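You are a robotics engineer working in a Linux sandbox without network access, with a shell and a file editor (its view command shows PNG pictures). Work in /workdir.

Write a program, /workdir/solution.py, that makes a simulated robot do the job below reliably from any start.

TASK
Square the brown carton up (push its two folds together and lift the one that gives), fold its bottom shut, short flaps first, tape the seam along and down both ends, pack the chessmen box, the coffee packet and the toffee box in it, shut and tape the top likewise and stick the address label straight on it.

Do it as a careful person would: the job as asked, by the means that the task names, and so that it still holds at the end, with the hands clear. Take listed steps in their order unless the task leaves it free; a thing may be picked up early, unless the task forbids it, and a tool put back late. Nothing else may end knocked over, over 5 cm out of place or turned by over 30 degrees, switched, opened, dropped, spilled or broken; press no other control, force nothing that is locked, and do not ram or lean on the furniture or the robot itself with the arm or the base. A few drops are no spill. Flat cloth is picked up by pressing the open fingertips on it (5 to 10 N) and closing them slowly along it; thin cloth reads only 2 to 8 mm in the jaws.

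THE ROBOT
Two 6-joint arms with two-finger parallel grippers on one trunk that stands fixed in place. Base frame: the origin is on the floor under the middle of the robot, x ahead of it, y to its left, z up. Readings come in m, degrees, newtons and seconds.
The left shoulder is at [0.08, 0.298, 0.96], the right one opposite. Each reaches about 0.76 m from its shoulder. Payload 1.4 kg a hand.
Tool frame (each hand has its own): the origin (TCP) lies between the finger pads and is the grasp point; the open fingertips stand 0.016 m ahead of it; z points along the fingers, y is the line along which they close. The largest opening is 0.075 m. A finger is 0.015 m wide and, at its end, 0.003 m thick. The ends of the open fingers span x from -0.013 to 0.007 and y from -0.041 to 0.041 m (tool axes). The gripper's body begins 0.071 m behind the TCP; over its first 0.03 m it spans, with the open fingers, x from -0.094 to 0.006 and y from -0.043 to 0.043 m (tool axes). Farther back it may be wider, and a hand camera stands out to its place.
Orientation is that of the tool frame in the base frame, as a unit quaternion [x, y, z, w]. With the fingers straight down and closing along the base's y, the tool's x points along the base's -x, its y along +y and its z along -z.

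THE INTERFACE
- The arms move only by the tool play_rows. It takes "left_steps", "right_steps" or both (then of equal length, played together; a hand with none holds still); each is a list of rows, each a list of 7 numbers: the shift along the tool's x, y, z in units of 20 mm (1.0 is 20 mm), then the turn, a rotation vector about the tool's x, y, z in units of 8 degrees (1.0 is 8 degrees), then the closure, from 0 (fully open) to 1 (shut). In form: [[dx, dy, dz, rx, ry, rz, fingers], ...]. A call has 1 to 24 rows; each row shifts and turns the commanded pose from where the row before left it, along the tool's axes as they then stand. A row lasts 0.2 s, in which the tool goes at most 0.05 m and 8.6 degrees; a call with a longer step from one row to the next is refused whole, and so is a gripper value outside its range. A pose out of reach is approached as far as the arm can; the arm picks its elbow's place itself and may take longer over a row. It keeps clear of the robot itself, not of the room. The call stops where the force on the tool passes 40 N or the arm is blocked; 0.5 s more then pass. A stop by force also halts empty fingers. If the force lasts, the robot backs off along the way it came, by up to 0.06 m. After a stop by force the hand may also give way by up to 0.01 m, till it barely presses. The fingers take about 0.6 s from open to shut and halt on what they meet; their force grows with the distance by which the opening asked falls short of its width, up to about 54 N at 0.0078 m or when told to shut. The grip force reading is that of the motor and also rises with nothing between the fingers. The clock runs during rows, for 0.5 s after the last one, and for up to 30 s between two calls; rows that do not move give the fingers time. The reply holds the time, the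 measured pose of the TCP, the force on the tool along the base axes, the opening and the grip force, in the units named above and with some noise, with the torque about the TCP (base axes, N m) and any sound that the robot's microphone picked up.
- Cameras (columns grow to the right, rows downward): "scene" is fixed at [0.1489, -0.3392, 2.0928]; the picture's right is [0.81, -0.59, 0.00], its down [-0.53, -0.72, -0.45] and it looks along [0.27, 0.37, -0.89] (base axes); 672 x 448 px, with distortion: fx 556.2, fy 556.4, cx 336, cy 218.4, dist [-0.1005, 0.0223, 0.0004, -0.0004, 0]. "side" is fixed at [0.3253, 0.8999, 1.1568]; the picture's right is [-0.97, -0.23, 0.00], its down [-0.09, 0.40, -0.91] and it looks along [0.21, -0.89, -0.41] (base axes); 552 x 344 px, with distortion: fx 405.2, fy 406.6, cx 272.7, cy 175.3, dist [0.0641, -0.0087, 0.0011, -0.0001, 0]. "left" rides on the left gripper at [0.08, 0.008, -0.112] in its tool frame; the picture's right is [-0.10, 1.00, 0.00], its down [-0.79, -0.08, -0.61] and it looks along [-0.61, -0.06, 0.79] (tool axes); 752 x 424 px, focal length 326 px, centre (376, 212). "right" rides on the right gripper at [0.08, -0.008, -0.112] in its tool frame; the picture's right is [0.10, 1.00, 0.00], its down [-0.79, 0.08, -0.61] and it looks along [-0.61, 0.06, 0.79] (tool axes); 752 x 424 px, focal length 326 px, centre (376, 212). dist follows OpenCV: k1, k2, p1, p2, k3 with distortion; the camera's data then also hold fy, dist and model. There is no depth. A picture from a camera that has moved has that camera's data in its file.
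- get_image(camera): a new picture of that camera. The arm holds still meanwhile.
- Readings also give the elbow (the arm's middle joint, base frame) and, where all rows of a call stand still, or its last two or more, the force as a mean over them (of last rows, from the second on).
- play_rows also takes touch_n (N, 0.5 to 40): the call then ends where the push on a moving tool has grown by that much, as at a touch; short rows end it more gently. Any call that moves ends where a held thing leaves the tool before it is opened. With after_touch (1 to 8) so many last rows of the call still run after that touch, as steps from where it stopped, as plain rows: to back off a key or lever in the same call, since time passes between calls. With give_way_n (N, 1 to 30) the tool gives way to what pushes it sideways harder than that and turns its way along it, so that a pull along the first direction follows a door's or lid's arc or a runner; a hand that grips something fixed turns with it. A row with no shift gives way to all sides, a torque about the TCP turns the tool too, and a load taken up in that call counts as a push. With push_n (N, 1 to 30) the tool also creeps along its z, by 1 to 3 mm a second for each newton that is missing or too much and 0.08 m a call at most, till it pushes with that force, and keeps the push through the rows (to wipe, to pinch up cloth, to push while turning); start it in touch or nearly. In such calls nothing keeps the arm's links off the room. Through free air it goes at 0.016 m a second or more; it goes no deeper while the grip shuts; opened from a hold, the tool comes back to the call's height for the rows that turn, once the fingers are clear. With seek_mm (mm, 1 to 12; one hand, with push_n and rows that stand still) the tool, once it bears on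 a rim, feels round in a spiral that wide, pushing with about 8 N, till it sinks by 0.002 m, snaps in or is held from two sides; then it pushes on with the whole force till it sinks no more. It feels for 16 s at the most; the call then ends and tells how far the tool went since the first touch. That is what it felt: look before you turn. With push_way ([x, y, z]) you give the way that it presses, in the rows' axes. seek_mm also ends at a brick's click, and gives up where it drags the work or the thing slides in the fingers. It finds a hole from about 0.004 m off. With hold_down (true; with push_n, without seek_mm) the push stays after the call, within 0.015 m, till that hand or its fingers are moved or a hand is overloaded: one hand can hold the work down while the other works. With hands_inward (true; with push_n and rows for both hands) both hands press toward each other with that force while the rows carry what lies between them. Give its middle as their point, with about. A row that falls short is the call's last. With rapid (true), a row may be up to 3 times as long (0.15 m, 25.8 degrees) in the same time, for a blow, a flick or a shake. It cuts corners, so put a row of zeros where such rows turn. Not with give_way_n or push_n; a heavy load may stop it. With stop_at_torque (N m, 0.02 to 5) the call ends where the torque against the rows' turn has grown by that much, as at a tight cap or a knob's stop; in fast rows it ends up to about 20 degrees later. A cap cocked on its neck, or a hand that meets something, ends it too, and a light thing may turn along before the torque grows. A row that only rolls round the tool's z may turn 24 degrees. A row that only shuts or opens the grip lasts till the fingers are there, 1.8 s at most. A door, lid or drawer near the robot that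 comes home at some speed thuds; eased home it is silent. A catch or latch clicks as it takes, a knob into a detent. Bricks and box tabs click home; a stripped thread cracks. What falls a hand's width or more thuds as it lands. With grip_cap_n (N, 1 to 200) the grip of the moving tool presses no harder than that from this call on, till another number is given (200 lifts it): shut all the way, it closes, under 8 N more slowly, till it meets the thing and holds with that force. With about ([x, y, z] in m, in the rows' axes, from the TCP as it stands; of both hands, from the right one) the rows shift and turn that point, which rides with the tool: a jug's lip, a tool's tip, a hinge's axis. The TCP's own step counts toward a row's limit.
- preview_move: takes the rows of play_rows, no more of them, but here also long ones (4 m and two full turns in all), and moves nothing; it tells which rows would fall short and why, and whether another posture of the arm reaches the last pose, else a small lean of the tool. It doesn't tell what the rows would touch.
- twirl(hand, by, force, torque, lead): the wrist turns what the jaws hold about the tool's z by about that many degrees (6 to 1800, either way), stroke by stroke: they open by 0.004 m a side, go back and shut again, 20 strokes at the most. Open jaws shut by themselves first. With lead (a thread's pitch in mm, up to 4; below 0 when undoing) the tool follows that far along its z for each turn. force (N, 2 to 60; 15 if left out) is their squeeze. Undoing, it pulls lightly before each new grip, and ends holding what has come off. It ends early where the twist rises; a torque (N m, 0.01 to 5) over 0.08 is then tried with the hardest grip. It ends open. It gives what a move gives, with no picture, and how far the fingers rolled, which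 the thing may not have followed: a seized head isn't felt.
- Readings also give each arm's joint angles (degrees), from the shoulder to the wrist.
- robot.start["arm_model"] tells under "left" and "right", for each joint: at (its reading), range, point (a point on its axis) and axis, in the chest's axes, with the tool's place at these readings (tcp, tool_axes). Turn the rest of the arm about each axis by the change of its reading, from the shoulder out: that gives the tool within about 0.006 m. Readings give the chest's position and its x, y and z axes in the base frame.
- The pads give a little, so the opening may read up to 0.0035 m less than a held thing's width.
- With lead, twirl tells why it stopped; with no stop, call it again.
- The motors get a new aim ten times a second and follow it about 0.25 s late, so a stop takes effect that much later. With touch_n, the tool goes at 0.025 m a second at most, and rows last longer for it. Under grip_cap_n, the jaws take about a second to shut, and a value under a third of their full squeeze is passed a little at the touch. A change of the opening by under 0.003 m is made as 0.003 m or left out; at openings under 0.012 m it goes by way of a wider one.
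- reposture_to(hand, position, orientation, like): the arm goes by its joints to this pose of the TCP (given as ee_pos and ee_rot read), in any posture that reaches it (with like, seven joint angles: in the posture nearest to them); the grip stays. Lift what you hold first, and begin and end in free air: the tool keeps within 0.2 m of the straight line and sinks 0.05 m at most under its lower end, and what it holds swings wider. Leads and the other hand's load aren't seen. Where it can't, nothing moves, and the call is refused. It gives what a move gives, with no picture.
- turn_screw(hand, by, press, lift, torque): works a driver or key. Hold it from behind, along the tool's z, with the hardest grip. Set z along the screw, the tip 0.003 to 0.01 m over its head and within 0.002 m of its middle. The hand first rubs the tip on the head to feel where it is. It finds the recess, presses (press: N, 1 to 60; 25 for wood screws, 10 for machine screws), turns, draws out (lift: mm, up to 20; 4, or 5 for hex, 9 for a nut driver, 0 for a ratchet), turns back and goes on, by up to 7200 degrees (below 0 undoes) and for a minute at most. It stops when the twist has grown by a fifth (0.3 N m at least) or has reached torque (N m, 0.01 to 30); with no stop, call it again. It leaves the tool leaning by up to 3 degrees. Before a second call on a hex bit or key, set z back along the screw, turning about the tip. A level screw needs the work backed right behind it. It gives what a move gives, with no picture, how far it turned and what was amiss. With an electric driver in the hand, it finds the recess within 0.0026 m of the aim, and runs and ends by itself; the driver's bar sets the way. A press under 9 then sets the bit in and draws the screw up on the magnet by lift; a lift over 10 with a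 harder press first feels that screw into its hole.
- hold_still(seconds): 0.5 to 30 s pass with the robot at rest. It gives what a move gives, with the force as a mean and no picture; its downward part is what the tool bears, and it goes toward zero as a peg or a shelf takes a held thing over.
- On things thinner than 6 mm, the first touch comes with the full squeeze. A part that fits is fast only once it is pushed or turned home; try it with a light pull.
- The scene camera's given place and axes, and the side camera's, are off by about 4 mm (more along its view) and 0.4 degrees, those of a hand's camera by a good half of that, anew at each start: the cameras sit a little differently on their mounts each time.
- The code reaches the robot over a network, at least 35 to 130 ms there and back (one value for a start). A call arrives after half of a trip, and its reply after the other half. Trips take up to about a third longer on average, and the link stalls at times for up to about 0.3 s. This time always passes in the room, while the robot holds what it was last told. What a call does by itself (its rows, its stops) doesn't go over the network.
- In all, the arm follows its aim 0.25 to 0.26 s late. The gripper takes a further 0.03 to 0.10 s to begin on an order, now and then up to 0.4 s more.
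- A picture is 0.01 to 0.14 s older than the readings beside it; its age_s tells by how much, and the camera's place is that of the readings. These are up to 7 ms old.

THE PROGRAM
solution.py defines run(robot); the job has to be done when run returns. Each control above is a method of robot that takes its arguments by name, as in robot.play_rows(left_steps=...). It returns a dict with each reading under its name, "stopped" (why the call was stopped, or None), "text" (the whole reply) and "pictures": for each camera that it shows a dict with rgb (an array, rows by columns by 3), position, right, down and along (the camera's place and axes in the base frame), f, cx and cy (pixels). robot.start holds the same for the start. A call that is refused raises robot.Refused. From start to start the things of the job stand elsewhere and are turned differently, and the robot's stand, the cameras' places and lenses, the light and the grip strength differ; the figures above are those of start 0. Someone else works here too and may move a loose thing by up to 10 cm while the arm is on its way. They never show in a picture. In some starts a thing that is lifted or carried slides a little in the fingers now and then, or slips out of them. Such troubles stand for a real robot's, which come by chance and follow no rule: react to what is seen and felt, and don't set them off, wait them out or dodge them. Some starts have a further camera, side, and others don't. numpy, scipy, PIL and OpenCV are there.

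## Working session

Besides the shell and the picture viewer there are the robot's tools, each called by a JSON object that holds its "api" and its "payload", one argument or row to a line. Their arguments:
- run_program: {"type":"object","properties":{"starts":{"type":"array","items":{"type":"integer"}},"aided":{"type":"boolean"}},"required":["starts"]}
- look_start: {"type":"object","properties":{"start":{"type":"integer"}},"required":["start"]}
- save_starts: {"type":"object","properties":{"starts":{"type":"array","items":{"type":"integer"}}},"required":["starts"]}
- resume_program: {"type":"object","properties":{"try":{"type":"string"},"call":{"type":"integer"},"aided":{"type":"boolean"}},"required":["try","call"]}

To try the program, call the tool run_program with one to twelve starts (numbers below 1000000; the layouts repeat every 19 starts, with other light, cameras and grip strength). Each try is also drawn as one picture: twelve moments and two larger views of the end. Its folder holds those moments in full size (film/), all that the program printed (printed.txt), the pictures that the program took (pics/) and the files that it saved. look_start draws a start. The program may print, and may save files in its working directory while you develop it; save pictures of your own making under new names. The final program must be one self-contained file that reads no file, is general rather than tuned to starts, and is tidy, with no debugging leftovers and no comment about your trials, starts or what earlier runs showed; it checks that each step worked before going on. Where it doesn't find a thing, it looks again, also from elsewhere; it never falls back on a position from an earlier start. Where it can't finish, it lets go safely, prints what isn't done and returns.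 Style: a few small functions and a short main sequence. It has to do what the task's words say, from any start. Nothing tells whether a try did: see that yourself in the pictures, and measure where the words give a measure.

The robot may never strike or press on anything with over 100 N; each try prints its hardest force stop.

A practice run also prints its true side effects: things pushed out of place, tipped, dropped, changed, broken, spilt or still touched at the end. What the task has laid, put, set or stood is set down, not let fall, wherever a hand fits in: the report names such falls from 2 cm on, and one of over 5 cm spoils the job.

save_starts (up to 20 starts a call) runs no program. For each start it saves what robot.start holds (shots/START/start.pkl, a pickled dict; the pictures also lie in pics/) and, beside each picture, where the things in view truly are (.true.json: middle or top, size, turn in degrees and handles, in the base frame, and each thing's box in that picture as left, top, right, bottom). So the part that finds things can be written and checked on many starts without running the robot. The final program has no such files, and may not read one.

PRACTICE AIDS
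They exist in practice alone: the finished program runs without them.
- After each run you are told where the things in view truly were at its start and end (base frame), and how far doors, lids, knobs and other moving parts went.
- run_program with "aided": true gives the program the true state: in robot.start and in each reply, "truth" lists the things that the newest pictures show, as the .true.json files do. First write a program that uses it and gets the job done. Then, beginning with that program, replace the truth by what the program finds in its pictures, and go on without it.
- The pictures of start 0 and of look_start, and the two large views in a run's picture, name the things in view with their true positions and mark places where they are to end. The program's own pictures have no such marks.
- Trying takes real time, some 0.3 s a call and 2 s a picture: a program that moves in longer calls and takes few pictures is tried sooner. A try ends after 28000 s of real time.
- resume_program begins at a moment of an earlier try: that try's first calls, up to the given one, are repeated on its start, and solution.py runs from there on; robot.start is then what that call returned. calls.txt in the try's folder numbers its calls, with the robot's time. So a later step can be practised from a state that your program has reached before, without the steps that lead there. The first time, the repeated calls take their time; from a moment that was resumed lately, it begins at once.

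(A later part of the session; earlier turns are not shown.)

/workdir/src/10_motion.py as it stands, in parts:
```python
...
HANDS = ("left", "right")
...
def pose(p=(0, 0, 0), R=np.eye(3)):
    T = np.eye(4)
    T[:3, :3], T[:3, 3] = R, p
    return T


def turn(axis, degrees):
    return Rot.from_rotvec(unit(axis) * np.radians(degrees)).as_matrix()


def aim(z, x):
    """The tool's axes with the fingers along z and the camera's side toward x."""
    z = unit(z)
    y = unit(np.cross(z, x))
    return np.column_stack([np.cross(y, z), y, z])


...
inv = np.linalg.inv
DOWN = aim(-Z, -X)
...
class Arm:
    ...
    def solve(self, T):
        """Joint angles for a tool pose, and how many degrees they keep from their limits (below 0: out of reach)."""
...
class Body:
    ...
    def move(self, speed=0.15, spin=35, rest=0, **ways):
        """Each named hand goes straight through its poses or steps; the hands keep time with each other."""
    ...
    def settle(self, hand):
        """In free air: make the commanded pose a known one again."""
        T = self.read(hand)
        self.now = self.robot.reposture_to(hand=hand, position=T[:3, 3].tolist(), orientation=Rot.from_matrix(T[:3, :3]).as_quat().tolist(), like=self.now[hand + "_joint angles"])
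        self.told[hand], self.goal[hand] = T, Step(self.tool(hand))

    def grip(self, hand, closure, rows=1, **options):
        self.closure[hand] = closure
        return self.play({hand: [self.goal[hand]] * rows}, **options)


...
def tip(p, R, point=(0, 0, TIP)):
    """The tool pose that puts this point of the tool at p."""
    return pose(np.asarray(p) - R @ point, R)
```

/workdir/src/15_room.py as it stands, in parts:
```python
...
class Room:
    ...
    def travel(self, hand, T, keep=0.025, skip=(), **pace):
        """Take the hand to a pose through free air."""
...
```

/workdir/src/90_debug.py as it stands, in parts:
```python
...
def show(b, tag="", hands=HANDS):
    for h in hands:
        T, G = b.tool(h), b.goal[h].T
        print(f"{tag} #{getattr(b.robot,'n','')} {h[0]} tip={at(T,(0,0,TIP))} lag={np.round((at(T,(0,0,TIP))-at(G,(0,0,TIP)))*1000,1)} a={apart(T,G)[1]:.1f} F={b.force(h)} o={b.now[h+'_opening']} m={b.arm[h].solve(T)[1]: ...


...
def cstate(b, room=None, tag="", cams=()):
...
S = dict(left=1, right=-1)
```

```bash
cd /workdir; cat src/15_room.py src/20_vision.py src/90_debug.py; cat exp/sq.py exp/e4.py; cat tools/mk.sh tools/last.sh tools/lg.py tools/env.py
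```

```text
def hand_balls():
    """Balls (x, y, z, radius, finger's side) that fill the gripper, in its tool frame."""
    balls = [(x, y, -0.084, 0.015, 0) for x in np.linspace(-0.082, -0.006, 5) for y in np.linspace(-0.031, 0.031, 4)]
    balls += [(-0.044, 0, z, 0.03, 0) for z in (-0.115, -0.14, -0.166)]
    balls += [(x, 0, -0.122, 0.007, 0) for x in (0, 0.02, 0.04, 0.06)] + [(0.088, 0, -0.122, 0.024, 0)]
    for depth in (0.002, 0.012, 0.024, 0.036, 0.048, 0.06, 0.074):
        r, back = 0.0015 + 0.12 * depth, -0.001 - 0.7 * depth - 5.5 * depth ** 2
        balls += [(x, side * r, TIP - depth, r, side) for side in (-1, 1) for x in np.linspace(0.007 - r, back, 2 + int(depth / 0.015))]
    return np.array(balls)


HAND = hand_balls()


def balls(arm, q, gap):
    """Centres and radii of balls that fill the hand, wrist and forearm."""
    T, points, axes = arm.chain(q)
    elbow, wrist, centre = points[2:5]
    behind = -arm.side * axes[4]
    links = [centre + 0.07 * behind, (centre + wrist) / 2 + 0.055 * behind, *np.linspace(wrist, elbow, 7)]
    return np.vstack([at(T, HAND[:, :3] + np.outer(HAND[:, 4], gap / 2 * Y)), links]), np.r_[HAND[:, 3], [0.037] * len(links)]


def distances(points, boxes):
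    """How far each point lies outside each box."""
    sides = boxes[:, [4, 2, 1]] - boxes[:, :1]
    size = np.linalg.norm(sides, axis=2)
    axes = sides / size[..., None]
    d = np.abs((points @ axes.reshape(-1, 3).T).reshape(len(points), -1, 3) - np.einsum("bij,bj->bi", axes, boxes.mean(1))) - size / 2
    return np.linalg.norm(np.maximum(d, 0), axis=2) + np.minimum(d.max(2), 0)


class Room:
    """What stands around the robot, as boxes, and ways that keep clear of it."""

    def __init__(self, body):
        self.body, self.things, self.held = body, {}, {h: np.zeros((0, 4)) for h in HANDS}

    def shape(self, hand, q, gap=None):
        arm = self.body.arm[hand]
        centres, radii = balls(arm, q, self.body.opening(hand) if gap is None else gap)
        return np.vstack([centres, at(arm.chain(q)[0], self.held[hand][:, :3])]), np.r_[radii, self.held[hand][:, 3]]

    def gauge(self, hand, skip=(), gap=None, extra=()):
        """A function that tells the room left around this arm at given joint angles."""
        boxes = np.concatenate([b for name, b in self.things.items() if name not in skip] + list(extra))
        other = HANDS[hand == "left"]
        theirs, sizes = self.shape(other, self.body.joints(other))

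        def clearance(q):
            centres, radii = self.shape(hand, q, gap)
            near = (distances(centres, boxes).min(1) - radii).min()
            return near if other in skip else min(near, (cdist(centres, theirs) - radii[:, None] - sizes).min())
        return clearance

    def travel(self, hand, T, keep=0.025, skip=(), **pace):
        """Take the hand to a pose through free air."""
        arm, rng = self.body.arm[hand], np.random.default_rng(0)
        clearance = self.gauge(hand, skip, max(self.body.opening(hand), 0.075 * (1 - self.body.closure[hand])))
        start = self.body.goal[hand].T
        ends = np.array([arm.solve(start)[0], arm.solve(T)[0]])
        tight = np.array([clearance(q) for q in ends]) - 0.003

        def lack(way):
            qs = np.vstack([np.linspace(a, b, 2 + int(np.abs(a - b) @ LEVERS / 0.02)) for a, b in zip(way, way[1:])])
            worst = 0
            for q in rng.permutation(qs):
                worst = max(worst, min(keep, *(tight + 0.12 * np.abs(ends - q) @ LEVERS)) - clearance(q))
                if worst > best[0]:
                    break
            return worst

        best = (np.inf, None)
        for n in range(150):
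            spread = n / 100 * (n > 4)
            rise = [pose(0.04 * min(n, 4) * Z * rng.uniform(1 - spread, 1) + rng.normal(0, 0.08 * spread, 3)) @ E @ nudge(rng.normal(0, spread, 6) * [0, 0, 0.04, 20, 20, 20]) for E in (start, T)]
            vias = [q for q, margin in map(arm.solve, rise) if margin > 3 and n]
            way = [ends[0], *vias, ends[1]]
            best = min(best, (lack(way), way), key=lambda b: b[0])
            if best[0] <= 0:
                break
        if best[0] > 0.002:
            print(f"   travel {hand} lacks {best[0]:.3f}")
        return self.body.swing(hand, best[1], **pace)


LEVERS = np.radians([0.4, 0.4, 0.35, 0.22, 0.18, 0.1])


CUBE = np.array([[i, j, k] for i in (0, 1) for j in (0, 1) for k in (0, 1)])
EDGES = np.array([(a, a | bit) for a in range(8) for bit in (1, 2, 4) if not a & bit])


def block(x, y, z):
    """The corners of a box with these spans."""
    return np.where(CUBE, [x[1], y[1], z[1]], [x[0], y[0], z[0]]).astype(float)


class View:
    """A picture, its camera and the part of it that the robot doesn't hide."""

    def __init__(self, picture):
        R = np.column_stack([picture[k] for k in ("right", "down", "along")])
        self.pose = self.given = pose(picture["position"], Rot.from_matrix(R).as_matrix())
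        self.focal = np.array([picture["f"], picture.get("fy", picture["f"])])
        self.centre = np.array([picture["cx"], picture["cy"]]) - 0.5
        self.dist = picture.get("dist", np.zeros(5))
        self.rgb = cv2.GaussianBlur(picture["rgb"].astype(np.float32), (0, 0), 0.7)
        grey = (np.ptp(self.rgb, axis=2) < 0.2 * self.rgb.max(2)) & (self.rgb.max(2) > 90) & (self.rgb.max(2) < 250)
        if grey.sum() > 2000:
            cast = np.median(self.rgb[grey] / self.rgb[grey].mean(1, keepdims=True), axis=0)
            self.rgb /= cast
        self.free = np.ones(self.rgb.shape[:2], np.uint8)

    def pixels(self, p):
        """Where points in the camera's own frame show."""
        k1, k2, p1, p2, k3 = self.dist
        x, y = np.moveaxis(np.clip(p[..., :2] / np.maximum(p[..., 2:], 0.004), -20, 20), -1, 0)
        r = np.minimum(x * x + y * y, 1.5)
        g = 1 + r * (k1 + r * (k2 + r * k3))
        return np.stack([x * g + 2 * p1 * x * y + p2 * (r + 2 * x * x), y * g + p1 * (r + 2 * y * y) + 2 * p2 * x * y], -1) * self.focal + self.centre

    def local(self, p):
        return at(inv(self.pose), p)

    def project(self, p):
        return self.pixels(self.local(p))

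    def cover(self, shapes):
        """The mask of convex shapes, given by their corners in the camera's frame."""
        mask = np.zeros_like(self.free)
        for shape in shapes:
            if shape[:, 2].max() > 0.004:
                cv2.fillConvexPoly(mask, cv2.convexHull(np.round(self.pixels(shape) * 8).astype(np.int32)), 1, shift=3)
        return mask


def sample(image, uv):
    flat = np.asarray(uv, np.float32).reshape(len(uv), -1, 2)
    return cv2.remap(image, flat[..., 0], flat[..., 1], cv2.INTER_LINEAR).reshape(np.shape(uv)[:-1] + image.shape[2:])


def ramp(value, low, high):
    return np.clip((value - low) / (high - low), 0, 1)


def brown(rgb):
    r, g, b = np.moveaxis(rgb, -1, 0)
    hue = (g - b) / np.maximum(r - b, 1)
    return (ramp((r - b) / (r + 12), 0.1, 0.5) * ramp(hue, 0.33, 0.5)).astype(np.float32)


def outline(view, boxes, spacing=5):
    """Points on the silhouette of boxes, as weights on their corners, with their outward normals."""
    corners = boxes.reshape(-1, 3)
    pairs = (EDGES + 8 * np.arange(len(boxes))[:, None, None]).reshape(-1, 2)
    pairs = pairs[(corners[pairs, 2] > 0.02).all(1)]
    ends = view.pixels(corners)[pairs]
    along = ends[:, 1] - ends[:, 0]
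    length = np.linalg.norm(along, axis=1)
    counts = np.minimum(length / spacing, 60).astype(int) * (length > 2 * spacing)
    edge = np.repeat(np.arange(len(pairs)), counts)
    if not len(edge):
        return np.zeros((0, len(corners))), np.zeros((0, 2))
    s = np.concatenate([(np.arange(n) + 0.5) / n for n in counts if n])
    weights = np.zeros((len(edge), len(corners)))
    weights[np.arange(len(edge))[:, None], pairs[edge]] = np.column_stack([1 - s, s])
    uv = view.pixels(weights @ corners)
    normal = along[edge][:, ::-1] * [1, -1] / length[edge, None]
    covered = np.zeros((2, len(uv)), bool)
    for box in boxes:
        hull = cv2.convexHull(view.pixels(box).astype(np.float32))[:, 0]
        side = np.roll(hull, -1, 0) - hull
        for k, sign in enumerate((1, -1)):
            for gap in (0.05, 3):
                d = (uv + sign * gap * normal)[:, None] - hull
                covered[k] |= (side[:, 0] * d[..., 1] - side[:, 1] * d[..., 0] >= 0).all(1)
    normal[covered[0]] *= -1
    keep = covered[0] != covered[1]
    return weights[keep], normal[keep]


def match(view, score, uv, normal, reach):
    """For each outline point, the nearest clear fall of the score along its normal, and whether there is one."""
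    if not len(uv):
        return uv, np.zeros(0, bool), np.zeros(0, bool)
    steps = np.arange(-reach - 4, reach + 4.1, 0.5)
    line = uv[:, None] + steps[:, None] * normal[:, None]
    values, free = sample(score, line), sample(view.free.astype(np.float32), line) > 0.99
    near = values[:, 5:-11] + values[:, 7:-9] - values[:, 9:-7] - values[:, 11:-5]
    wide = (values[:, :-16] - values[:, 16:]) * (free[:, :-16] & free[:, 16:])
    best = np.argmax((near + wide) * (wide > 0.3) * (1 - 0.5 * (steps[8:-8] / reach) ** 2), axis=1)
    rows = np.arange(len(uv))
    found = (wide[rows, best] > 0.3) & (best > 0) & (best < near.shape[1] - 1)
    return line[rows, best + 8], found, free[:, len(steps) // 2]


def fit(views, scores, model, x, spread, reaches, prior=None):
    """Adjust x until model(x), boxes in each camera's frame, lies on the pictured outlines.

    Returns x, the share of the outline that is met in each view, and what is left of x's spread."""
    x, spread = np.array(x, float), np.array(spread, float)
    prior = x.copy() if prior is None else prior
    for reach in reaches:
        seen, shown = [], []
        for view, score, boxes in zip(views, scores, model(x)):
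            weights, normal = outline(view, boxes)
            target, found, free = match(view, score, view.pixels(weights @ boxes.reshape(-1, 3)), normal, reach)
            seen.append((weights[found], normal[found], target[found]))
            shown.append(free.sum())

        def misses(x):
            return [((v.pixels(w @ b.reshape(-1, 3)) - t) * n).sum(1) for v, b, (w, n, t) in zip(views, model(x), seen)]

        for _ in range(2):
            r = np.concatenate(misses(x))
            J = np.column_stack([(np.concatenate(misses(x + 0.01 * d)) - r) / 0.01 for d in np.diag(spread)])
            step = np.zeros(len(x))
            for scale in (reach / 2, reach / 4, reach / 5, reach / 5):
                w = 0.3 / (1 + ((r + J @ step) / scale) ** 2) / max(1, reach / 6) ** 2
                H = J.T * w @ J + np.eye(len(x))
                step = -np.linalg.solve(H, J.T @ (w * r) + (x - prior) / spread)
            x += step * spread
    met = np.array([(np.abs(r) < 2).sum() / max(n, 12) for r, n in zip(misses(x), shown)])
    return x, met, np.sqrt(np.diag(inv(H))) * spread


def nudge(x):
    """A pose from a shift and a rotation vector in degrees."""
    return pose(x[:3], Rot.from_rotvec(np.radians(x[3:6])).as_matrix())


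LONG, WIDE, CARD, FLAP = 0.22, 0.15, 0.0035, 0.075


def carton(angle=90, bottom=(0, 0, 0, 0), top=(0, 0, 0, 0)):
    """Walls and flaps (front, right, back, left) about the carton's middle: x along the seam, z toward its top."""
    way = np.array([np.cos(np.radians(angle)), np.sin(np.radians(angle)), 0])
    corner, boxes = -(LONG * X + WIDE * way) / 2, []
    for i, (length, along) in enumerate(((LONG, X), (WIDE, way), (LONG, -X), (WIDE, -way))):
        wall = pose(corner, np.column_stack([along, np.cross(Z, along), Z]))
        half = 0.047 if i % 2 else 0.0507
        boxes.append(at(wall, block((0, length), (-CARD, 0), (-half, half))))
        for sign, fold in ((-1, bottom[i]), (1, top[i])):
            hinge = wall @ pose((0, 0, sign * half), turn(X, -sign * fold))
            boxes.append(at(hinge, block((0.003, length - 0.003), (-CARD, 0), (0, sign * FLAP))))
        corner = corner + length * along
    return np.array(boxes)


np.set_printoptions(precision=4, suppress=True, linewidth=200)


def show(b, tag="", hands=HANDS):
    for h in hands:
        T, G = b.tool(h), b.goal[h].T
        print(f"{tag} #{getattr(b.robot,'n','')} {h[0]} tip={at(T,(0,0,TIP))} lag={np.round((at(T,(0,0,TIP))-at(G,(0,0,TIP)))*1000,1)} a={apart(T,G)[1]:.1f} F={b.force(h)} o={b.now[h+'_opening']} m={b.arm[h].solve(T)[1]:.0f}")


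def begin(robot, first=0):
    robot = Logged(robot, first)
    b = robot.body = Body(robot, MODEL)
    b.arm["left"].offset = np.array([-1.55, 0.03, 0.53, -0.66, -3.37, -1.76])
    b.arm["right"].offset = np.array([-1.76, 0.96, 0.08, 0.68, -3.25, -1.65])
    b.goal = {h: Step(b.tool(h)) for h in HANDS}
    return b


def tell(b, only=""):
    for t in b.truth or []:
        if only in t["name"]:
            print("   T", {k: v for k, v in t.items() if k not in ("box", "moves", "shut_open")})


def lookat(target, way, dist, up=-X):
    """Tool pose whose camera looks along way at target."""
    C = pose([0.08, 0, -0.112], aim([-0.61, 0, 0.79], X))
    return pose(np.array(target) - dist * unit(way), aim(way, up)) @ inv(C)


def state(b, tag="", cams=("scene",)):
    T = {}
    for c in cams:
        b.picture(c)
        T.update({t["name"]: t for t in b.truth or []})
    if not cams:
        T.update({t["name"]: t for t in b.now.get("truth") or []})
    short = lambda n: "".join(w[0] for w in n.split()[2:])
    c = T.get("brown carton", {})
    print(f"{tag} t={b.now['time']:.0f} C={c.get('centre')} y={c.get('yaw')} t={c.get('tilt')}", " ".join(f"{short(n)}={t['now']:.0f}" for n, t in sorted(T.items(), key=lambda a: short(a[0])[::-1]) if "now" in t))
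    return T


import pickle


class Logged:
    """Counts and records the calls."""

    def __init__(self, robot, first=0):
        self.robot, self.start, self.Refused, self.n, self.log, self.body = robot, robot.start, robot.Refused, first, [], None

    def __getattr__(self, name):
        def call(**k):
            r = getattr(self.robot, name)(**k)
            self.n += 1
            self.log.append(dict(n=self.n, name=name, told={h: self.body.told[h].copy() for h in HANDS} if self.body else None, args={a: v for a, v in k.items() if "steps" not in a}, **{a: v for a, v in r.items() if a not in ("pictures", "text")}))
            return r
        return call

    def save(self):
        pickle.dump(self.log, open("log.pkl", "wb"))
        print(" " * 3000)


def true_carton(T, last=None):
    """pose (z toward the true bottom), angle, folds of (true top, true bottom)."""
    sides = ("front", "right", "back", "left")
    angle = next((T[f"brown carton {s} wall"]["now"] for s in ("left", "right") if f"brown carton {s} wall" in T), 90)
    folds = [[T.get(f"brown carton {s} {e} flap", {}).get("now", last[2][k][i] if last else 0) for i, s in enumerate(sides)] for k, e in enumerate(("top", "bottom"))]
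    M = carton(angle, *folds).mean(1)
    names = [n for s in sides for n in ("brown carton" if s == "front" else f"brown carton {s} wall", f"brown carton {s} top flap", f"brown carton {s} bottom flap")]
    A, B = np.array([(m, T[n]["centre"]) for m, n in zip(M, names) if n in T]).transpose(1, 0, 2)
    R = Rot.align_vectors(B - B.mean(0), A - A.mean(0))[0].as_matrix()
    return pose(B.mean(0) - R @ A.mean(0), R), angle, folds


def room16(b):
    room = Room(b)
    box = lambda c, s, yaw: at(pose(c, turn(Z, yaw)), block(*[(-d / 2, d / 2) for d in s]))[None]
    room.things = dict(table=block((0.25, 1), (-0.6, 0.8), (0.7, 0.74))[None], feeder=box((0.369, -0.255, 0.7775), (0.12, 0.142, 0.075), -90),
                       chess=box((0.528, -0.234, 0.761), (0.125, 0.055, 0.042), 90), coffee=box((0.655, -0.317, 0.76), (0.105, 0.056, 0.04), -19),
                       toffee=box((0.601, 0.009, 0.757), (0.09, 0.05, 0.034), 64), gun=box((0.504, 0.439, 0.769), (0.307, 0.125, 0.058), 10))
    return room


def cstate(b, room=None, tag="", cams=()):
    T = {t["name"]: t for t in b.now.get("truth") or []}
    for c in cams:
        b.picture(c)
        T.update({t["name"]: t for t in b.truth or []})
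    b.last = P, a, f = true_carton(T, getattr(b, "last", None))
    print(f"{tag} #{b.robot.n} c={P[:3,3].round(3)} yaw={np.degrees(np.arctan2(P[1,0],P[0,0])):.0f} z={P[:3,2].round(2)} a={a:.0f} top={np.round(f[0])} bot={np.round(f[1])}")
    if room:
        room.things["carton"] = at(P, carton(a, *f))
    return P


def run(robot):
    import traceback
    b = begin(robot, globals().get("FIRST", 0))
    if "left_opening" in robot.start:
        b.closure = {h: 1 if b.opening(h) < 0.003 or b.now[h + "_gripper_force"] > 8 else 1 - b.opening(h) / 0.075 for h in HANDS}
    try:
        test(b, room16(b))
    except Exception:
        print("".join(l[:150] + "\n" for l in traceback.format_exc().split("\n") if "~~" not in l and "^^" not in l))
    b.robot.save()


S = dict(left=1, right=-1)
def square16(b,room):
    gap=0.0114
    b.closure.update(left=1,right=1-gap/0.075)
    RR=turn(X,30)@DOWN; RL=turn(X,-30)@DOWN
    eL=(0,-0.003,TIP); eR=(0,0.003+gap/2,TIP)
    room.travel('left',tip((0.425,0.308,0.76),RL)); room.travel('right',tip((0.425,-0.085,0.76),RR))
    L=lambda y,F=0,d=0,z=0.74: Step(tip((0.425,y,z),RL,eL),(0,-F,-d)); R=lambda y,F=0,d=0,dz=0: Step(tip((0.425,y,0.745+dz),RR,eR),(0,F,-d))
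    b.move(left=L(0.304,0,3),right=R(-0.078),speed=0.03)
    b.move(right=R(-0.064),speed=0.03)
    for F,d,dz in ((7,2,0),(8,0,0.015),(11,0,0.015),(14,0,0.015),(18,0,0.015),(22,0,0.015)):
        b.move(left=L(0.302,F,3),right=R(-0.067,F,d,dz),speed=0.03); T=state(b,F,())
        if T['brown carton left wall']['now']>4: break
    else:
        show(b); assert 0
    def both(t,F):
        c,s=np.cos(np.radians(t)),np.sin(np.radians(t))
        C=np.array([0.425,-0.068,0.7435+0.15*s+0.006]); A=np.array([0.425,-0.068+0.22+0.15*c,0.7445+0.006]); d=unit(C-A)
        return Step(tip(A,RL,eL),F*d),Step(tip(C,RR,eR),-F*d)
    w=[both(t,F if t<10 else 9 if t<20 else 5 if t<40 else 3) for t in (8,12,16,20,30,40,50,60,70,80,90,100)]
    b.move(left=[x[0] for x in w],right=[x[1] for x in w],speed=0.08)
    def one(t,F):
        c,s=np.cos(np.radians(t)),np.sin(np.radians(t))
        return Step(tip((0.425,-0.094-0.15*c,0.7435+0.15*s),RR,eR),F)
    b.move(right=one(105,(0,2,-8)),speed=0.06); cstate(b,room)
    b.move(left=[tip((0.425,0.17,0.78),RL),tip((0.38,0.3,0.88),RL)])
    b.move(right=[one(t,(0,0,-7)) for t in range(110,136,5)],speed=0.08); cstate(b,room)
    b.move(right=[one(t,(0,0,-2)) for t in range(135,84,-5)]+[tip((0.425,-0.12,0.93),RR)],speed=0.08)
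    return cstate(b,room)

def G(h,c,phi,tilt,roll,out=-0.001,F=8,yaw=0):
    s=S[h]; W=turn(Z,yaw)
    return Step(tip(np.array(c)+s*(0.1135+out)*W@Y,W@turn(Y,-phi)@turn(X,-s*tilt)@DOWN@turn(Z,s*roll)),-s*F*W@Y)
FIRST=43
def test(b,room):
    P0=cstate(b,room); b.closure.update(left=1,right=1)
    def G(h,c,phi,tilt,roll,out=-0.001,F=8,yaw=0):
        s=S[h]
        W=turn(Z,yaw); return Step(tip(np.array(c)+s*(0.1135+out)*W@Y,W@turn(Y,-phi)@turn(X,-s*tilt)@DOWN@turn(Z,s*roll)),-s*F*W@Y)
    def both(f,**k): return b.move(left=f('left'),right=f('right'),**k)
    def rep(tag):
        P=true_carton({t["name"]: t for t in b.now["truth"]})[0]
        print(tag,P[:3,3].round(3),P[:3,0].round(2),round(np.degrees(np.arctan2(P[2,2],-P[0,2]))),b.force('left')[1],b.force('right')[1],[round(b.arm[h].solve(b.tool(h))[1]) for h in HANDS]); return np.degrees(np.arctan2(P[2,2],-P[0,2]))
    c0=P0[:3,3]; c1=np.array([0.40,0.06,0.8657]); cm=np.array([0.42,0.01,0.95])
    for h in HANDS: b.settle(h)
    for h in HANDS: room.travel(h,G(h,c0,15,45,0,0.02,yaw=-3).T)
    both(lambda h:[G(h,c0,15,45,0,-0.001,0,-3),G(h,c0,15,45,0,yaw=-3)],speed=0.03)
    for k in ((15,45),(15,55),(15,65),(25,70),(40,75)):
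        both(lambda h:G(h,cm,*k,0),speed=0.08); rep(k); assert b.force('left')[1]>2.5
    for tilt,rolls in ((75,(25,50,75,95,50,0,-25,-50,-75,-95,-50,0)),(62,(0,25,50,75,95,50,0)),(72,(0,-40,-75))):
        for r in rolls: both(lambda h:G(h,cm,40,tilt,r)); a=rep((tilt,r))
    both(lambda h:G(h,c1+0.05*Z,5,72,-75)); a=rep('over'); r=-75-(90-a)
    both(lambda h:[G(h,c1+0.03*Z,5,72,r),G(h,c1,5,72,r),G(h,c1,5,72,r,0,0),G(h,c1,5,72,r,0.02,0)],speed=0.04)
    c=cstate(b,room,'',('side','scene'))[:3,3]
    if c[2]<0.85: return
    def P(h,a,r=0.045):
        s=S[h]
        hinge=c+[0,s*0.11,0.047]; k,n=np.cos(np.radians(a)),np.sin(np.radians(a))
        d=np.array([0,-s*n,k]); out=np.array([0,s*k,n])
        return tip(hinge+r*d+0.005*out,turn(Y,-15)@turn(X,-s*np.interp(a,(0,90,135),(50,40,22)))@DOWN)
    for h in HANDS: print([round(b.arm[h].solve(P(h,a))[1]) for a in (-20,0,45,90,135)])
    [room.travel(h,P(h,-25)) for h in HANDS]; show(b,'ready')
    def go(a0,a1):
        A=np.linspace(a0,a1,8); both(lambda h:[P(h,a) for a in A],speed=0.08); cstate(b,room,f'at {a1}')
    for top in (45,90,110,135):
        go(-10,top); show(b,top)
        if top==90: state(b,'',('side','scene'))
        go(top,-10)
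    b.now=b.robot.hold_still(seconds=10); state(b,'',('left','right'))
#!/bin/bash
cd /workdir; cat src/*.py "$@" > solution.py; python3 -m py_compile solution.py
#!/bin/bash
cd /workdir; d=$(ls -d runs/* | tail -1); n=${d%%_*}; for r in ${n}_*; do echo "== $r"; grep -v '^ *$' $r/printed.txt | cut -c1-${1:-190}; done
exec(open('/workdir/tools/env.py').read())
d=sorted(glob.glob(f'/workdir/runs/{sys.argv[1]}*'))[0]
b=begin(Fake(16))
for r in pickle.load(open(d+'/log.pkl','rb')):
    if r['name']=='get_image' or not int(sys.argv[2])<=r['n']<=int(sys.argv[3]): continue
    b.now=r; b.robot.n=r['n']
    print(r['n'],r['time'],*[f"{at(b.tool(h),(0,0,TIP))} {b.force(h)}" for h in HANDS]); cstate(b)
import sys,glob; sys.path.insert(0,'/workdir/tools')
from common import *
from mont import mont
for f in sorted(glob.glob('/workdir/src/*.py')): exec(compile(open(f).read(),f,'exec'))
class Fake:
    Refused=ValueError
    def __init__(s,n): s.start=pickle.load(open(f'/workdir/shots/{n}/start.pkl','rb'))
def truth0(s):
    T={}
    for c in ['scene','left','right','side']:
        for t in json.load(open(f'/workdir/shots/{s}/pics/000_{c}.true.json'))['things']: T[t['name']]=t
    return T
def line(im,pic,P,col=(0,255,0),closed=True,s=1):
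    P=np.array(P); 
    if closed: P=np.vstack([P,P[:1]])
    for a,c in zip(P,P[1:]):
        uv=project(pic,np.linspace(a,c,12))
        for u,v in zip(uv,uv[1:]):
            if abs(u).max()<3000 and abs(v).max()<3000: cv2.line(im,tuple((((u+.5)*s-.5)*16).astype(int)),tuple((((v+.5)*s-.5)*16).astype(int)),col,1,cv2.LINE_AA,4)
def rect(t,z=None):
    T=pose(t['centre'],turn(Z,t['yaw'])); a,c,h=np.array(t['size'])/2
    return at(T,[[a,c,h],[-a,c,h],[-a,-c,h],[a,-c,h]])
def draw(view,boxes,col=(0,255,0),im=None,local=False):
    if im is None: im=np.clip(view.rgb[:,:,::-1]*(0.6+0.4*view.free[...,None]),0,255).astype(np.uint8).copy()
    B=boxes if local else view.local(boxes)
    w,n=outline(view,B,2)
    for u in view.pixels(w@B.reshape(-1,3)):
        if 0<=u[0]<im.shape[1]-1 and 0<=u[1]<im.shape[0]-1: im[int(round(u[1])),int(round(u[0]))]=col
    return im
def rd(r,h): return pose(r[h+'_ee_pos'],Rot.from_quat(r[h+'_ee_rot']).as_matrix())
def jq(r,h): return np.array(r[h+'_joint angles'])[[0,1,3,4,5,6]]
def vec(T): return np.r_[T[:3,3]*1000,np.degrees(Rot.from_matrix(T[:3,:3]).as_rotvec())]
```

```bash
cd /workdir; ls runs; ls runs/012_start16 runs/012_start16/film | head -40; cat tools/common.py tools/mont.py; cat exp/e5.py
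```

```text
002_start16
003_start16
004_start16
005_start16
006_start16
007_start16
008_start16
008_start35
008_start54
009_start16
010_start16
011_start16
012_start16
013_start16
014_start16
015_start16
016_start16
017_start16
018_start16
019_start16
020_start16
021_start16
022_start35
022_start54
runs/012_start16:
calls.txt
film
film.png
log.pkl
pics
printed.txt
solution.py

runs/012_start16/film:
00_0s.png
01_5s.png
02_11s.png
03_11s.png
04_18s.png
05_23s.png
06_28s.png
07_36s.png
08_43s.png
09_43s.png
10_56s.png
11_56s.png
import json,pickle,numpy as np,cv2,glob,os
def loadpic(png):
    d=json.load(open(png[:-4]+'.json'))
    d={k:(np.array(v) if isinstance(v,list) else v) for k,v in d.items()}
    d['rgb']=cv2.imread(png)[:,:,::-1].copy()
    return d
def project(pic,P):
    P=np.asarray(P,float); d=P-pic['position']
    z=d@pic['along']; x=d@pic['right']/z; y=d@pic['down']/z
    if 'dist' in pic and pic['dist'] is not None:
        k1,k2,p1,p2,k3=pic['dist']; r=x*x+y*y; g=1+k1*r+k2*r*r+k3*r**3
        x,y=x*g+2*p1*x*y+p2*(r+2*x*x), y*g+p1*(r+2*y*y)+2*p2*x*y
    uv=np.stack([pic['cx']+pic['f']*x, pic['cy']+pic.get('fy',pic['f'])*y],-1)
    uv[z<=0.01]=-1e4
    return uv
def plane(pic,o,u,v,w,h,res):
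    j,i=np.meshgrid(np.arange(w),np.arange(h))
    P=np.asarray(o)+j[...,None]*res*np.asarray(u)+i[...,None]*res*np.asarray(v)
    uv=project(pic,P).astype(np.float32)
    return cv2.remap(pic['rgb'],uv[...,0],uv[...,1],cv2.INTER_CUBIC)
def top(pic,z=0.745,res=0.003,x=(0.1,1.0),y=(-0.6,0.8)):
    return plane(pic,[x[1],y[1],z],[0,-1,0],[-1,0,0],int((y[1]-y[0])/res),int((x[1]-x[0])/res),res)
import sys, cv2, numpy as np
def mont(files, out, cols=3, scale=1.0, crop=None):
    ims=[]
    for f in files:
        im=cv2.imread(f) if isinstance(f,str) else f
        if crop: im=im[crop[1]:crop[3],crop[0]:crop[2]]
        im=cv2.resize(im,None,fx=scale,fy=scale,interpolation=cv2.INTER_CUBIC if scale>1 else cv2.INTER_AREA)
        if isinstance(f,str): cv2.putText(im,f[-28:],(3,12),0,0.4,(0,255,255),1)
        ims.append(im)
    h=max(i.shape[0] for i in ims); w=max(i.shape[1] for i in ims)
    rows=(len(ims)+cols-1)//cols
    M=np.zeros((rows*h,cols*w,3),np.uint8)
    for k,i in enumerate(ims):
        M[k//cols*h:k//cols*h+i.shape[0],k%cols*w:k%cols*w+i.shape[1]]=i
    cv2.imwrite(out,M)
if __name__=='__main__':
    out=sys.argv[1]; cols=int(sys.argv[2]); scale=float(sys.argv[3])
    crop=None; a=sys.argv[4:]
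    if ',' in a[0]: crop=[int(x) for x in a[0].split(',')]; a=a[1:]
    mont(a,out,cols,scale,crop)
def test(b,room):
    square16(b,room)
    b.closure.update(left=1,right=1)
    def both(f,**k): return b.move(left=f('left'),right=f('right'),**k)
    def rep(tag):
        P,a,_=true_carton({t["name"]: t for t in b.now["truth"]})
        print(b.robot.n,tag,P[:3,3].round(3),round(a),round(np.degrees(np.arctan2(P[2,2],-P[0,2]))),b.force('left')[1],b.force('right')[1]); assert P[2,3]>0.88; return np.degrees(np.arctan2(P[2,2],-P[0,2]))
    c1=np.array([0.40,0.06,0.8657]); cm=np.array([0.42,0.01,0.95])
    P0=cstate(b,room); c0=P0[:3,3]; yaw=np.degrees(np.arctan2(P0[1,0],P0[0,0]))+90
    for h in HANDS: room.travel(h,G(h,c0,15,40,0,0.015,yaw=yaw).T)
    both(lambda h:[G(h,c0,15,40,0,-0.001,0,yaw),G(h,c0,15,40,0,yaw=yaw)],speed=0.03)
    for k in ((15,45),(15,55),(15,65),(25,70),(40,75)):
        both(lambda h:G(h,cm,*k,0),speed=0.06,spin=6); rep(k)
    for tilt,rolls in ((75,(50,95,50,0,-50,-95,0)),(72,(0,-75))):
        for r in rolls: both(lambda h:G(h,cm,40,tilt,r),spin=20); a=rep((tilt,r))
    both(lambda h:G(h,c1+0.05*Z,5,72,-75),spin=15,speed=0.06); a=rep('over'); r=-75-(90-a)
    both(lambda h:[G(h,c1+0.03*Z,5,72,r),G(h,c1,5,72,r),G(h,c1,5,72,r,0,0),G(h,c1,5,72,r,0.02,0)],speed=0.04,spin=15)
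    cstate(b,room,'',('side','scene'))
```

View /workdir/start0/pics/000_scene.png

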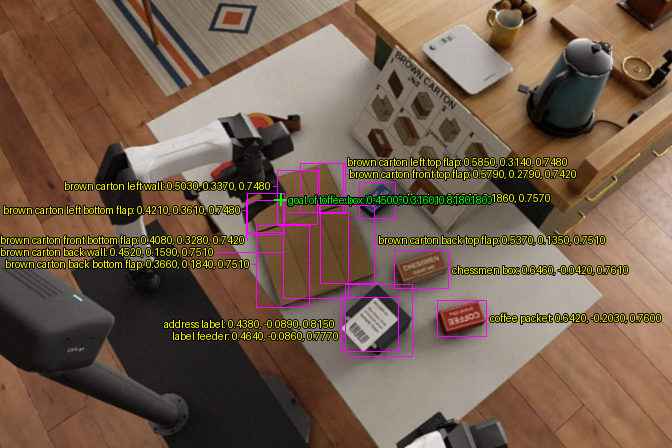

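```bash
cd /workdir; ls runs/012_start16/pics; cat runs/012_start16/calls.txt | cut -c1-100 | sed -n 20,40p
```

```text
000_left.json
000_left.png
000_right.json
000_right.png
000_scene.json
000_scene.png
000_side.json
000_side.png
013_side.json
013_side.png
019_side.json
019_side.png
023_side.json
023_side.png
034_side.json
034_side.png
20 28.4 s play_rows
21 30.6 s play_rows
22 33.1 s play_rows
23 36.0 s play_rows
24 39.7 s play_rows
25 43.5 s play_rows
26 45.7 s play_rows
27 45.8 s get_image
28 56.4 s hold_still
```

View /workdir/runs/012_start16/film.png

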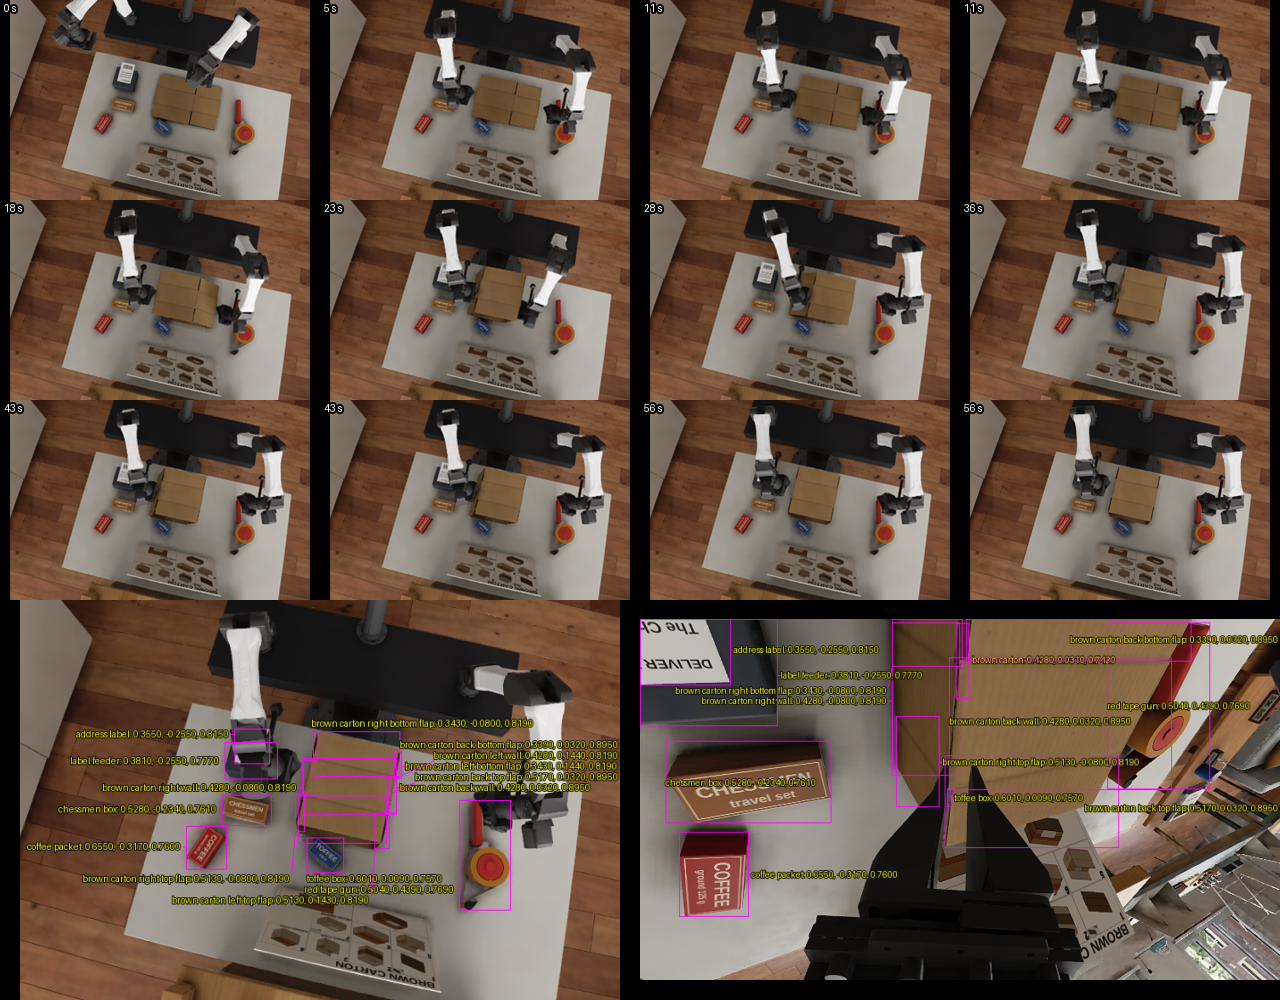

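```bash
cd /workdir; cat > exp/st.py <<'EOF'
def stand16(b,room,target=(0.40,0.03)):
    P=cstate(b,room)
    def both(f,**k): return b.move(left=f('left'),right=f('right'),**k)
    def H(h,P,skew,deep=0.025):
        # carton frame: x along seam (toward the robot's right), y up while lying, z toward the robot while lying
        return P@tip((-S[h]*0.11175,0,0.122-deep),turn(X,-skew)@aim(-Z,-Y))
    b.closure.update(left=0.6,right=0.6)
    for h in HANDS:
        print([round(b.arm[h].solve(H(h,P,s,d))[1]) for s,d in ((22,-0.02),(22,0.025))])
        room.travel(h,H(h,P,22,-0.02))
    both(lambda h:H(h,P,22),speed=0.05); show(b,'in'); cstate(b,room)
    b.closure.update(left=1,right=1); both(lambda h:H(h,P,22),rest=5,grip_cap_n=20); show(b,'shut'); cstate(b,room)
    edge=np.array([0,-0.0785,-0.1257])
    def Q(a,lift=0): return tip((target[0]-0.0785,target[1],0.74+lift),turn(Z,-90)@turn(X,90-a),edge)
    print(np.round(P,2),np.round(Q(0),2))
    way=[pose(0.02*Z)@P,pose((0.12,0,0))@Q(30,0.02),pose((0.05,0,0))@Q(50,0.02),Q(55,0.02),Q(55,0.001)]
    for h in HANDS: print([round(b.arm[h].solve(H(h,p,22))[1]) for p in way],[round(b.arm[h].solve(H(h,Q(a),-15))[1]) for a in (55,70,90)])
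    for p in way: both(lambda h:H(h,p,22),speed=0.1,spin=25); cstate(b,room)
    cstate(b,room,'',('side',))
    for h in HANDS:
        b.grip(h,0.85); b.move(**{h:[H(h,Q(55),s) for s in (10,0,-15)]}); b.grip(h,1,5); cstate(b,room)
    both(lambda h:[H(h,Q(a,0.002),-15) for a in (65,75,85,90)]+[H(h,Q(90),-15)],speed=0.08); show(b,'up'); cstate(b,room)
    b.closure.update(left=0.6,right=0.6); both(lambda h:H(h,Q(90),-15),rest=3)
    return cstate(b,room,'',('side',))
EOF
cat > exp/e6.py <<'EOF'
FIRST=28
def test(b,room):
    for h in HANDS: b.settle(h)
    stand16(b,room)
EOF
tools/mk.sh exp/st.py exp/e6.py
```

```text
(no output)
```

{"api": "resume_program", "payload": {
  "try": "012_start16",
  "call": 28,
  "aided": true
}}

```text
start 16: the program ran to its end; ended at 92 s after 21 calls; force stops 0; side effects: none; picture: runs/023_start16/film.png
truly, at the start (base frame, m): brown carton middle [0.425, 0.19, 0.742], turned -90.0 degrees; chessmen box middle [0.528, -0.234, 0.761], turned 90.0 degrees; brown carton inside top [0.38, 0.19, 0.818], turned -90.0 degrees; coffee packet middle [0.655, -0.317, 0.76], turned -19.0 degrees; toffee box middle [0.601, 0.009, 0.757], turned 64.0 degrees; address label middle [0.355, -0.255, 0.815], turned -90.0 degrees; brown carton front bottom flap middle [0.336, 0.19, 0.742], turned to 0.0 degrees (shut 90.0, open 0.0); brown carton back bottom flap middle [0.336, 0.04, 0.751], turned to 0.0 degrees (shut 90.0, open 0.0); brown carton left bottom flap middle [0.34, 0.225, 0.748], turned to 0.0 degrees (shut 90.0, open 0.0); brown carton right bottom flap middle [0.34, 0.005, 0.744], turned to -0.0 degrees (shut 90.0, open 0.0); brown carton back wall middle [0.425, 0.04, 0.751], turned to 178.0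 degrees (shut 90.0, open 0.0); brown carton left wall middle [0.425, 0.225, 0.748], turned to 2.0 degrees (shut 90.0, open 0.0); brown carton right wall middle [0.425, 0.005, 0.744], turned to 2.0 degrees (shut 90.0, open 0.0); brown carton front top flap middle [0.514, 0.19, 0.742], turned to 0.0 degrees (shut 90.0, open 0.0); brown carton back top flap middle [0.514, 0.04, 0.751], turned to 0.0 degrees (shut 90.0, open 0.0); brown carton left top flap middle [0.51, 0.225, 0.748], turned to 0.0 degrees (shut 90.0, open 0.0)
truly, at the end (base frame, m): brown carton middle [0.428, 0.031, 0.742], turned -90.0 degrees; chessmen box middle [0.528, -0.234, 0.761], turned 90.0 degrees; coffee packet middle [0.655, -0.317, 0.76], turned -19.0 degrees; toffee box middle [0.601, 0.009, 0.757], turned 64.0 degrees; address label middle [0.355, -0.255, 0.815], turned -90.0 degrees; brown carton back wall middle [0.428, 0.032, 0.895], turned to 89.6 degrees (shut 90.0, open 0.0); brown carton back bottom flap middle [0.339, 0.032, 0.895], turned to 0.0 degrees (shut 90.0, open 0.0); brown carton left wall middle [0.428, 0.144, 0.819], turned to 90.4 degrees (shut 90.0, open 0.0); brown carton right wall middle [0.428, -0.08, 0.819], turned to 90.4 degrees (shut 90.0, open 0.0); brown carton left bottom flap middle [0.343, 0.144, 0.819], turned to -0.0 degrees (shut 90.0, open 0.0); brown carton right bottom flap middle [0.343, -0.08, 0.819], turned to -0.0 degrees (shut 90.0, open 0.0); brown carton back top flap middle [0.517, 0.032, 0.895], turned to 0.0 degrees (shut 90.0, open 0.0); brown carton left top flap middle [0.513, 0.143, 0.819], turned to 1.0 degrees (shut 90.0, open 0.0); brown carton right top flap middle [0.513, -0.08, 0.819], turned to 0.0 degrees (shut 90.0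, open 0.0); brown carton front bottom flap middle [0.339, 0.031, 0.742], turned to 0.0 degrees (shut 90.0, open 0.0); label feeder middle [0.381, -0.255, 0.777], turned -90.0 degrees
truly, parts that move: brown carton front bottom flap turns from 90 (shut) to 0 (open) degrees: 0 at the start, 0 to 0 on the way, 0 at the end; brown carton back bottom flap turns from 90 (shut) to 0 (open) degrees: 0 at the start, 0 to 0 on the way, 0 at the end; brown carton left bottom flap turns from 90 (shut) to 0 (open) degrees: 0 at the start, 0 to 0 on the way, -0 at the end; brown carton right bottom flap turns from 90 (shut) to 0 (open) degrees: -0 at the start, -0 to -0 on the way, -0 at the end; brown carton back wall turns from 90 (shut) to 0 (open) degrees: 178 at the start, 89.6 to 178 on the way, 89.6 at the end; brown carton left wall turns from 90 (shut) to 0 (open) degrees: 2 at the start, 2 to 90.4 on the way, 90.4 at the end; brown carton right wall turns from 90 (shut) to 0 (open) degrees: 2 at the start, 2 to 90.4 on the way, 90.4 at the end; brown carton front top flap turns from 90 (shut) to 0 (open) degrees: 0 at the start, 0 to 0 on the way, 0 at the end
```

```bash
cd /workdir; tools/last.sh
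```

```text
== runs/023_start16
 #30 c=[0.428 0.032 0.819] yaw=-90 z=[-1.  0.  0.] a=90 top=[0. 0. 0. 1.] bot=[ 0. -0.  0. -0.]
[4, 7]
   STOP left hand out of reach, approached as far as the arm can: row 22 (row 22: the arm would meet the robot's body; short by 0.007 m an
[19, 21]
   STOP right hand out of reach, approached as far as the arm can: row 17 (row 17: the arm would meet the robot's body; short by 0.006 m a
   STOP left hand out of reach, approached as far as the arm can: row 1 (row 1: the arm would meet the robot's body; short by 0.01 m and 1
in #33 l tip=[0.2142 0.125  0.8942] lag=[0. 0. 0.] a=0.0 F=[-0.6 -0.6  1.5] o=0.0299 m=19
in #33 r tip=[ 0.2575 -0.065   0.8772] lag=[0. 0. 0.] a=0.0 F=[ 0.  -0.2  1.5] o=0.0302 m=26
 #33 c=[0.428 0.032 0.819] yaw=-90 z=[-1. -0.  0.] a=90 top=[0. 0. 0. 1.] bot=[ 0. -0.  0. -0.]
   STOP left hand out of reach, approached as far as the arm can: row 1 (row 1: the arm would meet the robot's body; short by 0.028 m and 
shut #34 l tip=[0.2147 0.1254 0.8935] lag=[0. 0. 0.] a=0.0 F=[-3.3 -3.3 -0.4] o=0.0 m=19
shut #34 r tip=[ 0.2576 -0.0651  0.8777] lag=[0. 0. 0.] a=0.0 F=[ 0.1 -0.2 -0.2] o=0.0 m=26
 #34 c=[0.428 0.032 0.819] yaw=-90 z=[-1. -0.  0.] a=90 top=[0. 0. 0. 1.] bot=[ 0. -0.  0. -0.]
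[[-0.    0.   -1.    0.43]
 [-1.   -0.    0.    0.03]
 [-0.    1.    0.    0.82]
 [ 0.    0.    0.    1.  ]] [[ 0.    0.   -1.    0.2 ]
 [-1.    0.   -0.    0.03]
 [ 0.    1.    0.    0.82]
 [ 0.    0.    0.    1.  ]]
[8, 45, 22, 16, 20] [41, 40, 22]
[21, 46, 21, 16, 20] [39, 38, 20]
   STOP left hand out of reach, approached as far as the arm can: row 1 (row 1: the arm would meet the robot's body; short by 0.019 m and 
 #35 c=[0.428 0.032 0.819] yaw=-90 z=[-1. -0.  0.] a=90 top=[0. 0. 0. 1.] bot=[ 0. -0.  0. -0.]
 #36 c=[0.428 0.032 0.819] yaw=-90 z=[-1.  0.  0.] a=90 top=[0. 0. 0. 1.] bot=[ 0. -0.  0. -0.]
 #37 c=[0.428 0.032 0.819] yaw=-90 z=[-1.  0.  0.] a=90 top=[0. 0. 0. 1.] bot=[ 0. -0.  0. -0.]
 #38 c=[0.428 0.032 0.819] yaw=-90 z=[-1.  0.  0.] a=90 top=[0. 0. 0. 1.] bot=[ 0. -0.  0. -0.]
 #39 c=[0.428 0.032 0.819] yaw=-90 z=[-1.  0.  0.] a=90 top=[0. 0. 0. 1.] bot=[ 0. -0.  0. -0.]
 #40 c=[0.428 0.032 0.819] yaw=-90 z=[-1.  0.  0.] a=90 top=[0. 0. 0. 1.] bot=[ 0. -0.  0. -0.]
 #43 c=[0.428 0.032 0.819] yaw=-90 z=[-1.  0.  0.] a=90 top=[0. 0. 0. 1.] bot=[ 0. -0.  0. -0.]
 #46 c=[0.428 0.032 0.819] yaw=-90 z=[-1.  0.  0.] a=90 top=[0. 0. 0. 1.] bot=[ 0. -0.  0. -0.]
up #47 l tip=[0.3993 0.142  0.9626] lag=[-0.7  0.2 -0.1] a=0.3 F=[-2.8  0.9 -1.2] o=0.0 m=22
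up #47 r tip=[ 0.3996 -0.0812  0.963 ] lag=[-0.4  0.6  0.3] a=0.4 F=[-4.1 -3.3 -2.1] o=0.0 m=20
 #47 c=[0.428 0.032 0.819] yaw=-90 z=[-1.  0.  0.] a=90 top=[0. 0. 0. 1.] bot=[ 0. -0.  0. -0.]
 #49 c=[0.428 0.032 0.819] yaw=-90 z=[-1.  0.  0.] a=90 top=[0. 0. 0. 1.] bot=[ 0. -0.  0. -0.]
```

```bash
cd /workdir; cat > exp/e7.py <<'EOF'
FIRST=28
def test(b,room):
    for h in HANDS: b.settle(h)
    room.travel('right',tip((0.3,-0.5,1.0),DOWN))
    h='left'
    def rows(Ts):
        L=[b.told[h]]+Ts
        return [np.r_[D[:3,3]/0.02,Rot.from_matrix(D[:3,:3]).as_rotvec(degrees=True)/8,1].tolist() for D in (inv(a)@c for a,c in zip(L,L[1:]))]
    r=b.robot.preview_move(left_steps=rows([tip((x,0.14,0.82),turn(Y,-65)@DOWN) for x in np.arange(0.42,0.19,-0.01)]))
    print({k:v for k,v in r.items() if k!='pictures'})
EOF
tools/mk.sh exp/e7.py; ls runs/023_start16/pics; python3 tools/mont.py v/a.png 2 1.0 shots/0/pics/000_side.png shots/3/pics/000_side.png shots/5/pics/000_scene.png shots/9/pics/000_scene.png
```

```text
053_side.json
053_side.png
064_side.json
064_side.png
```

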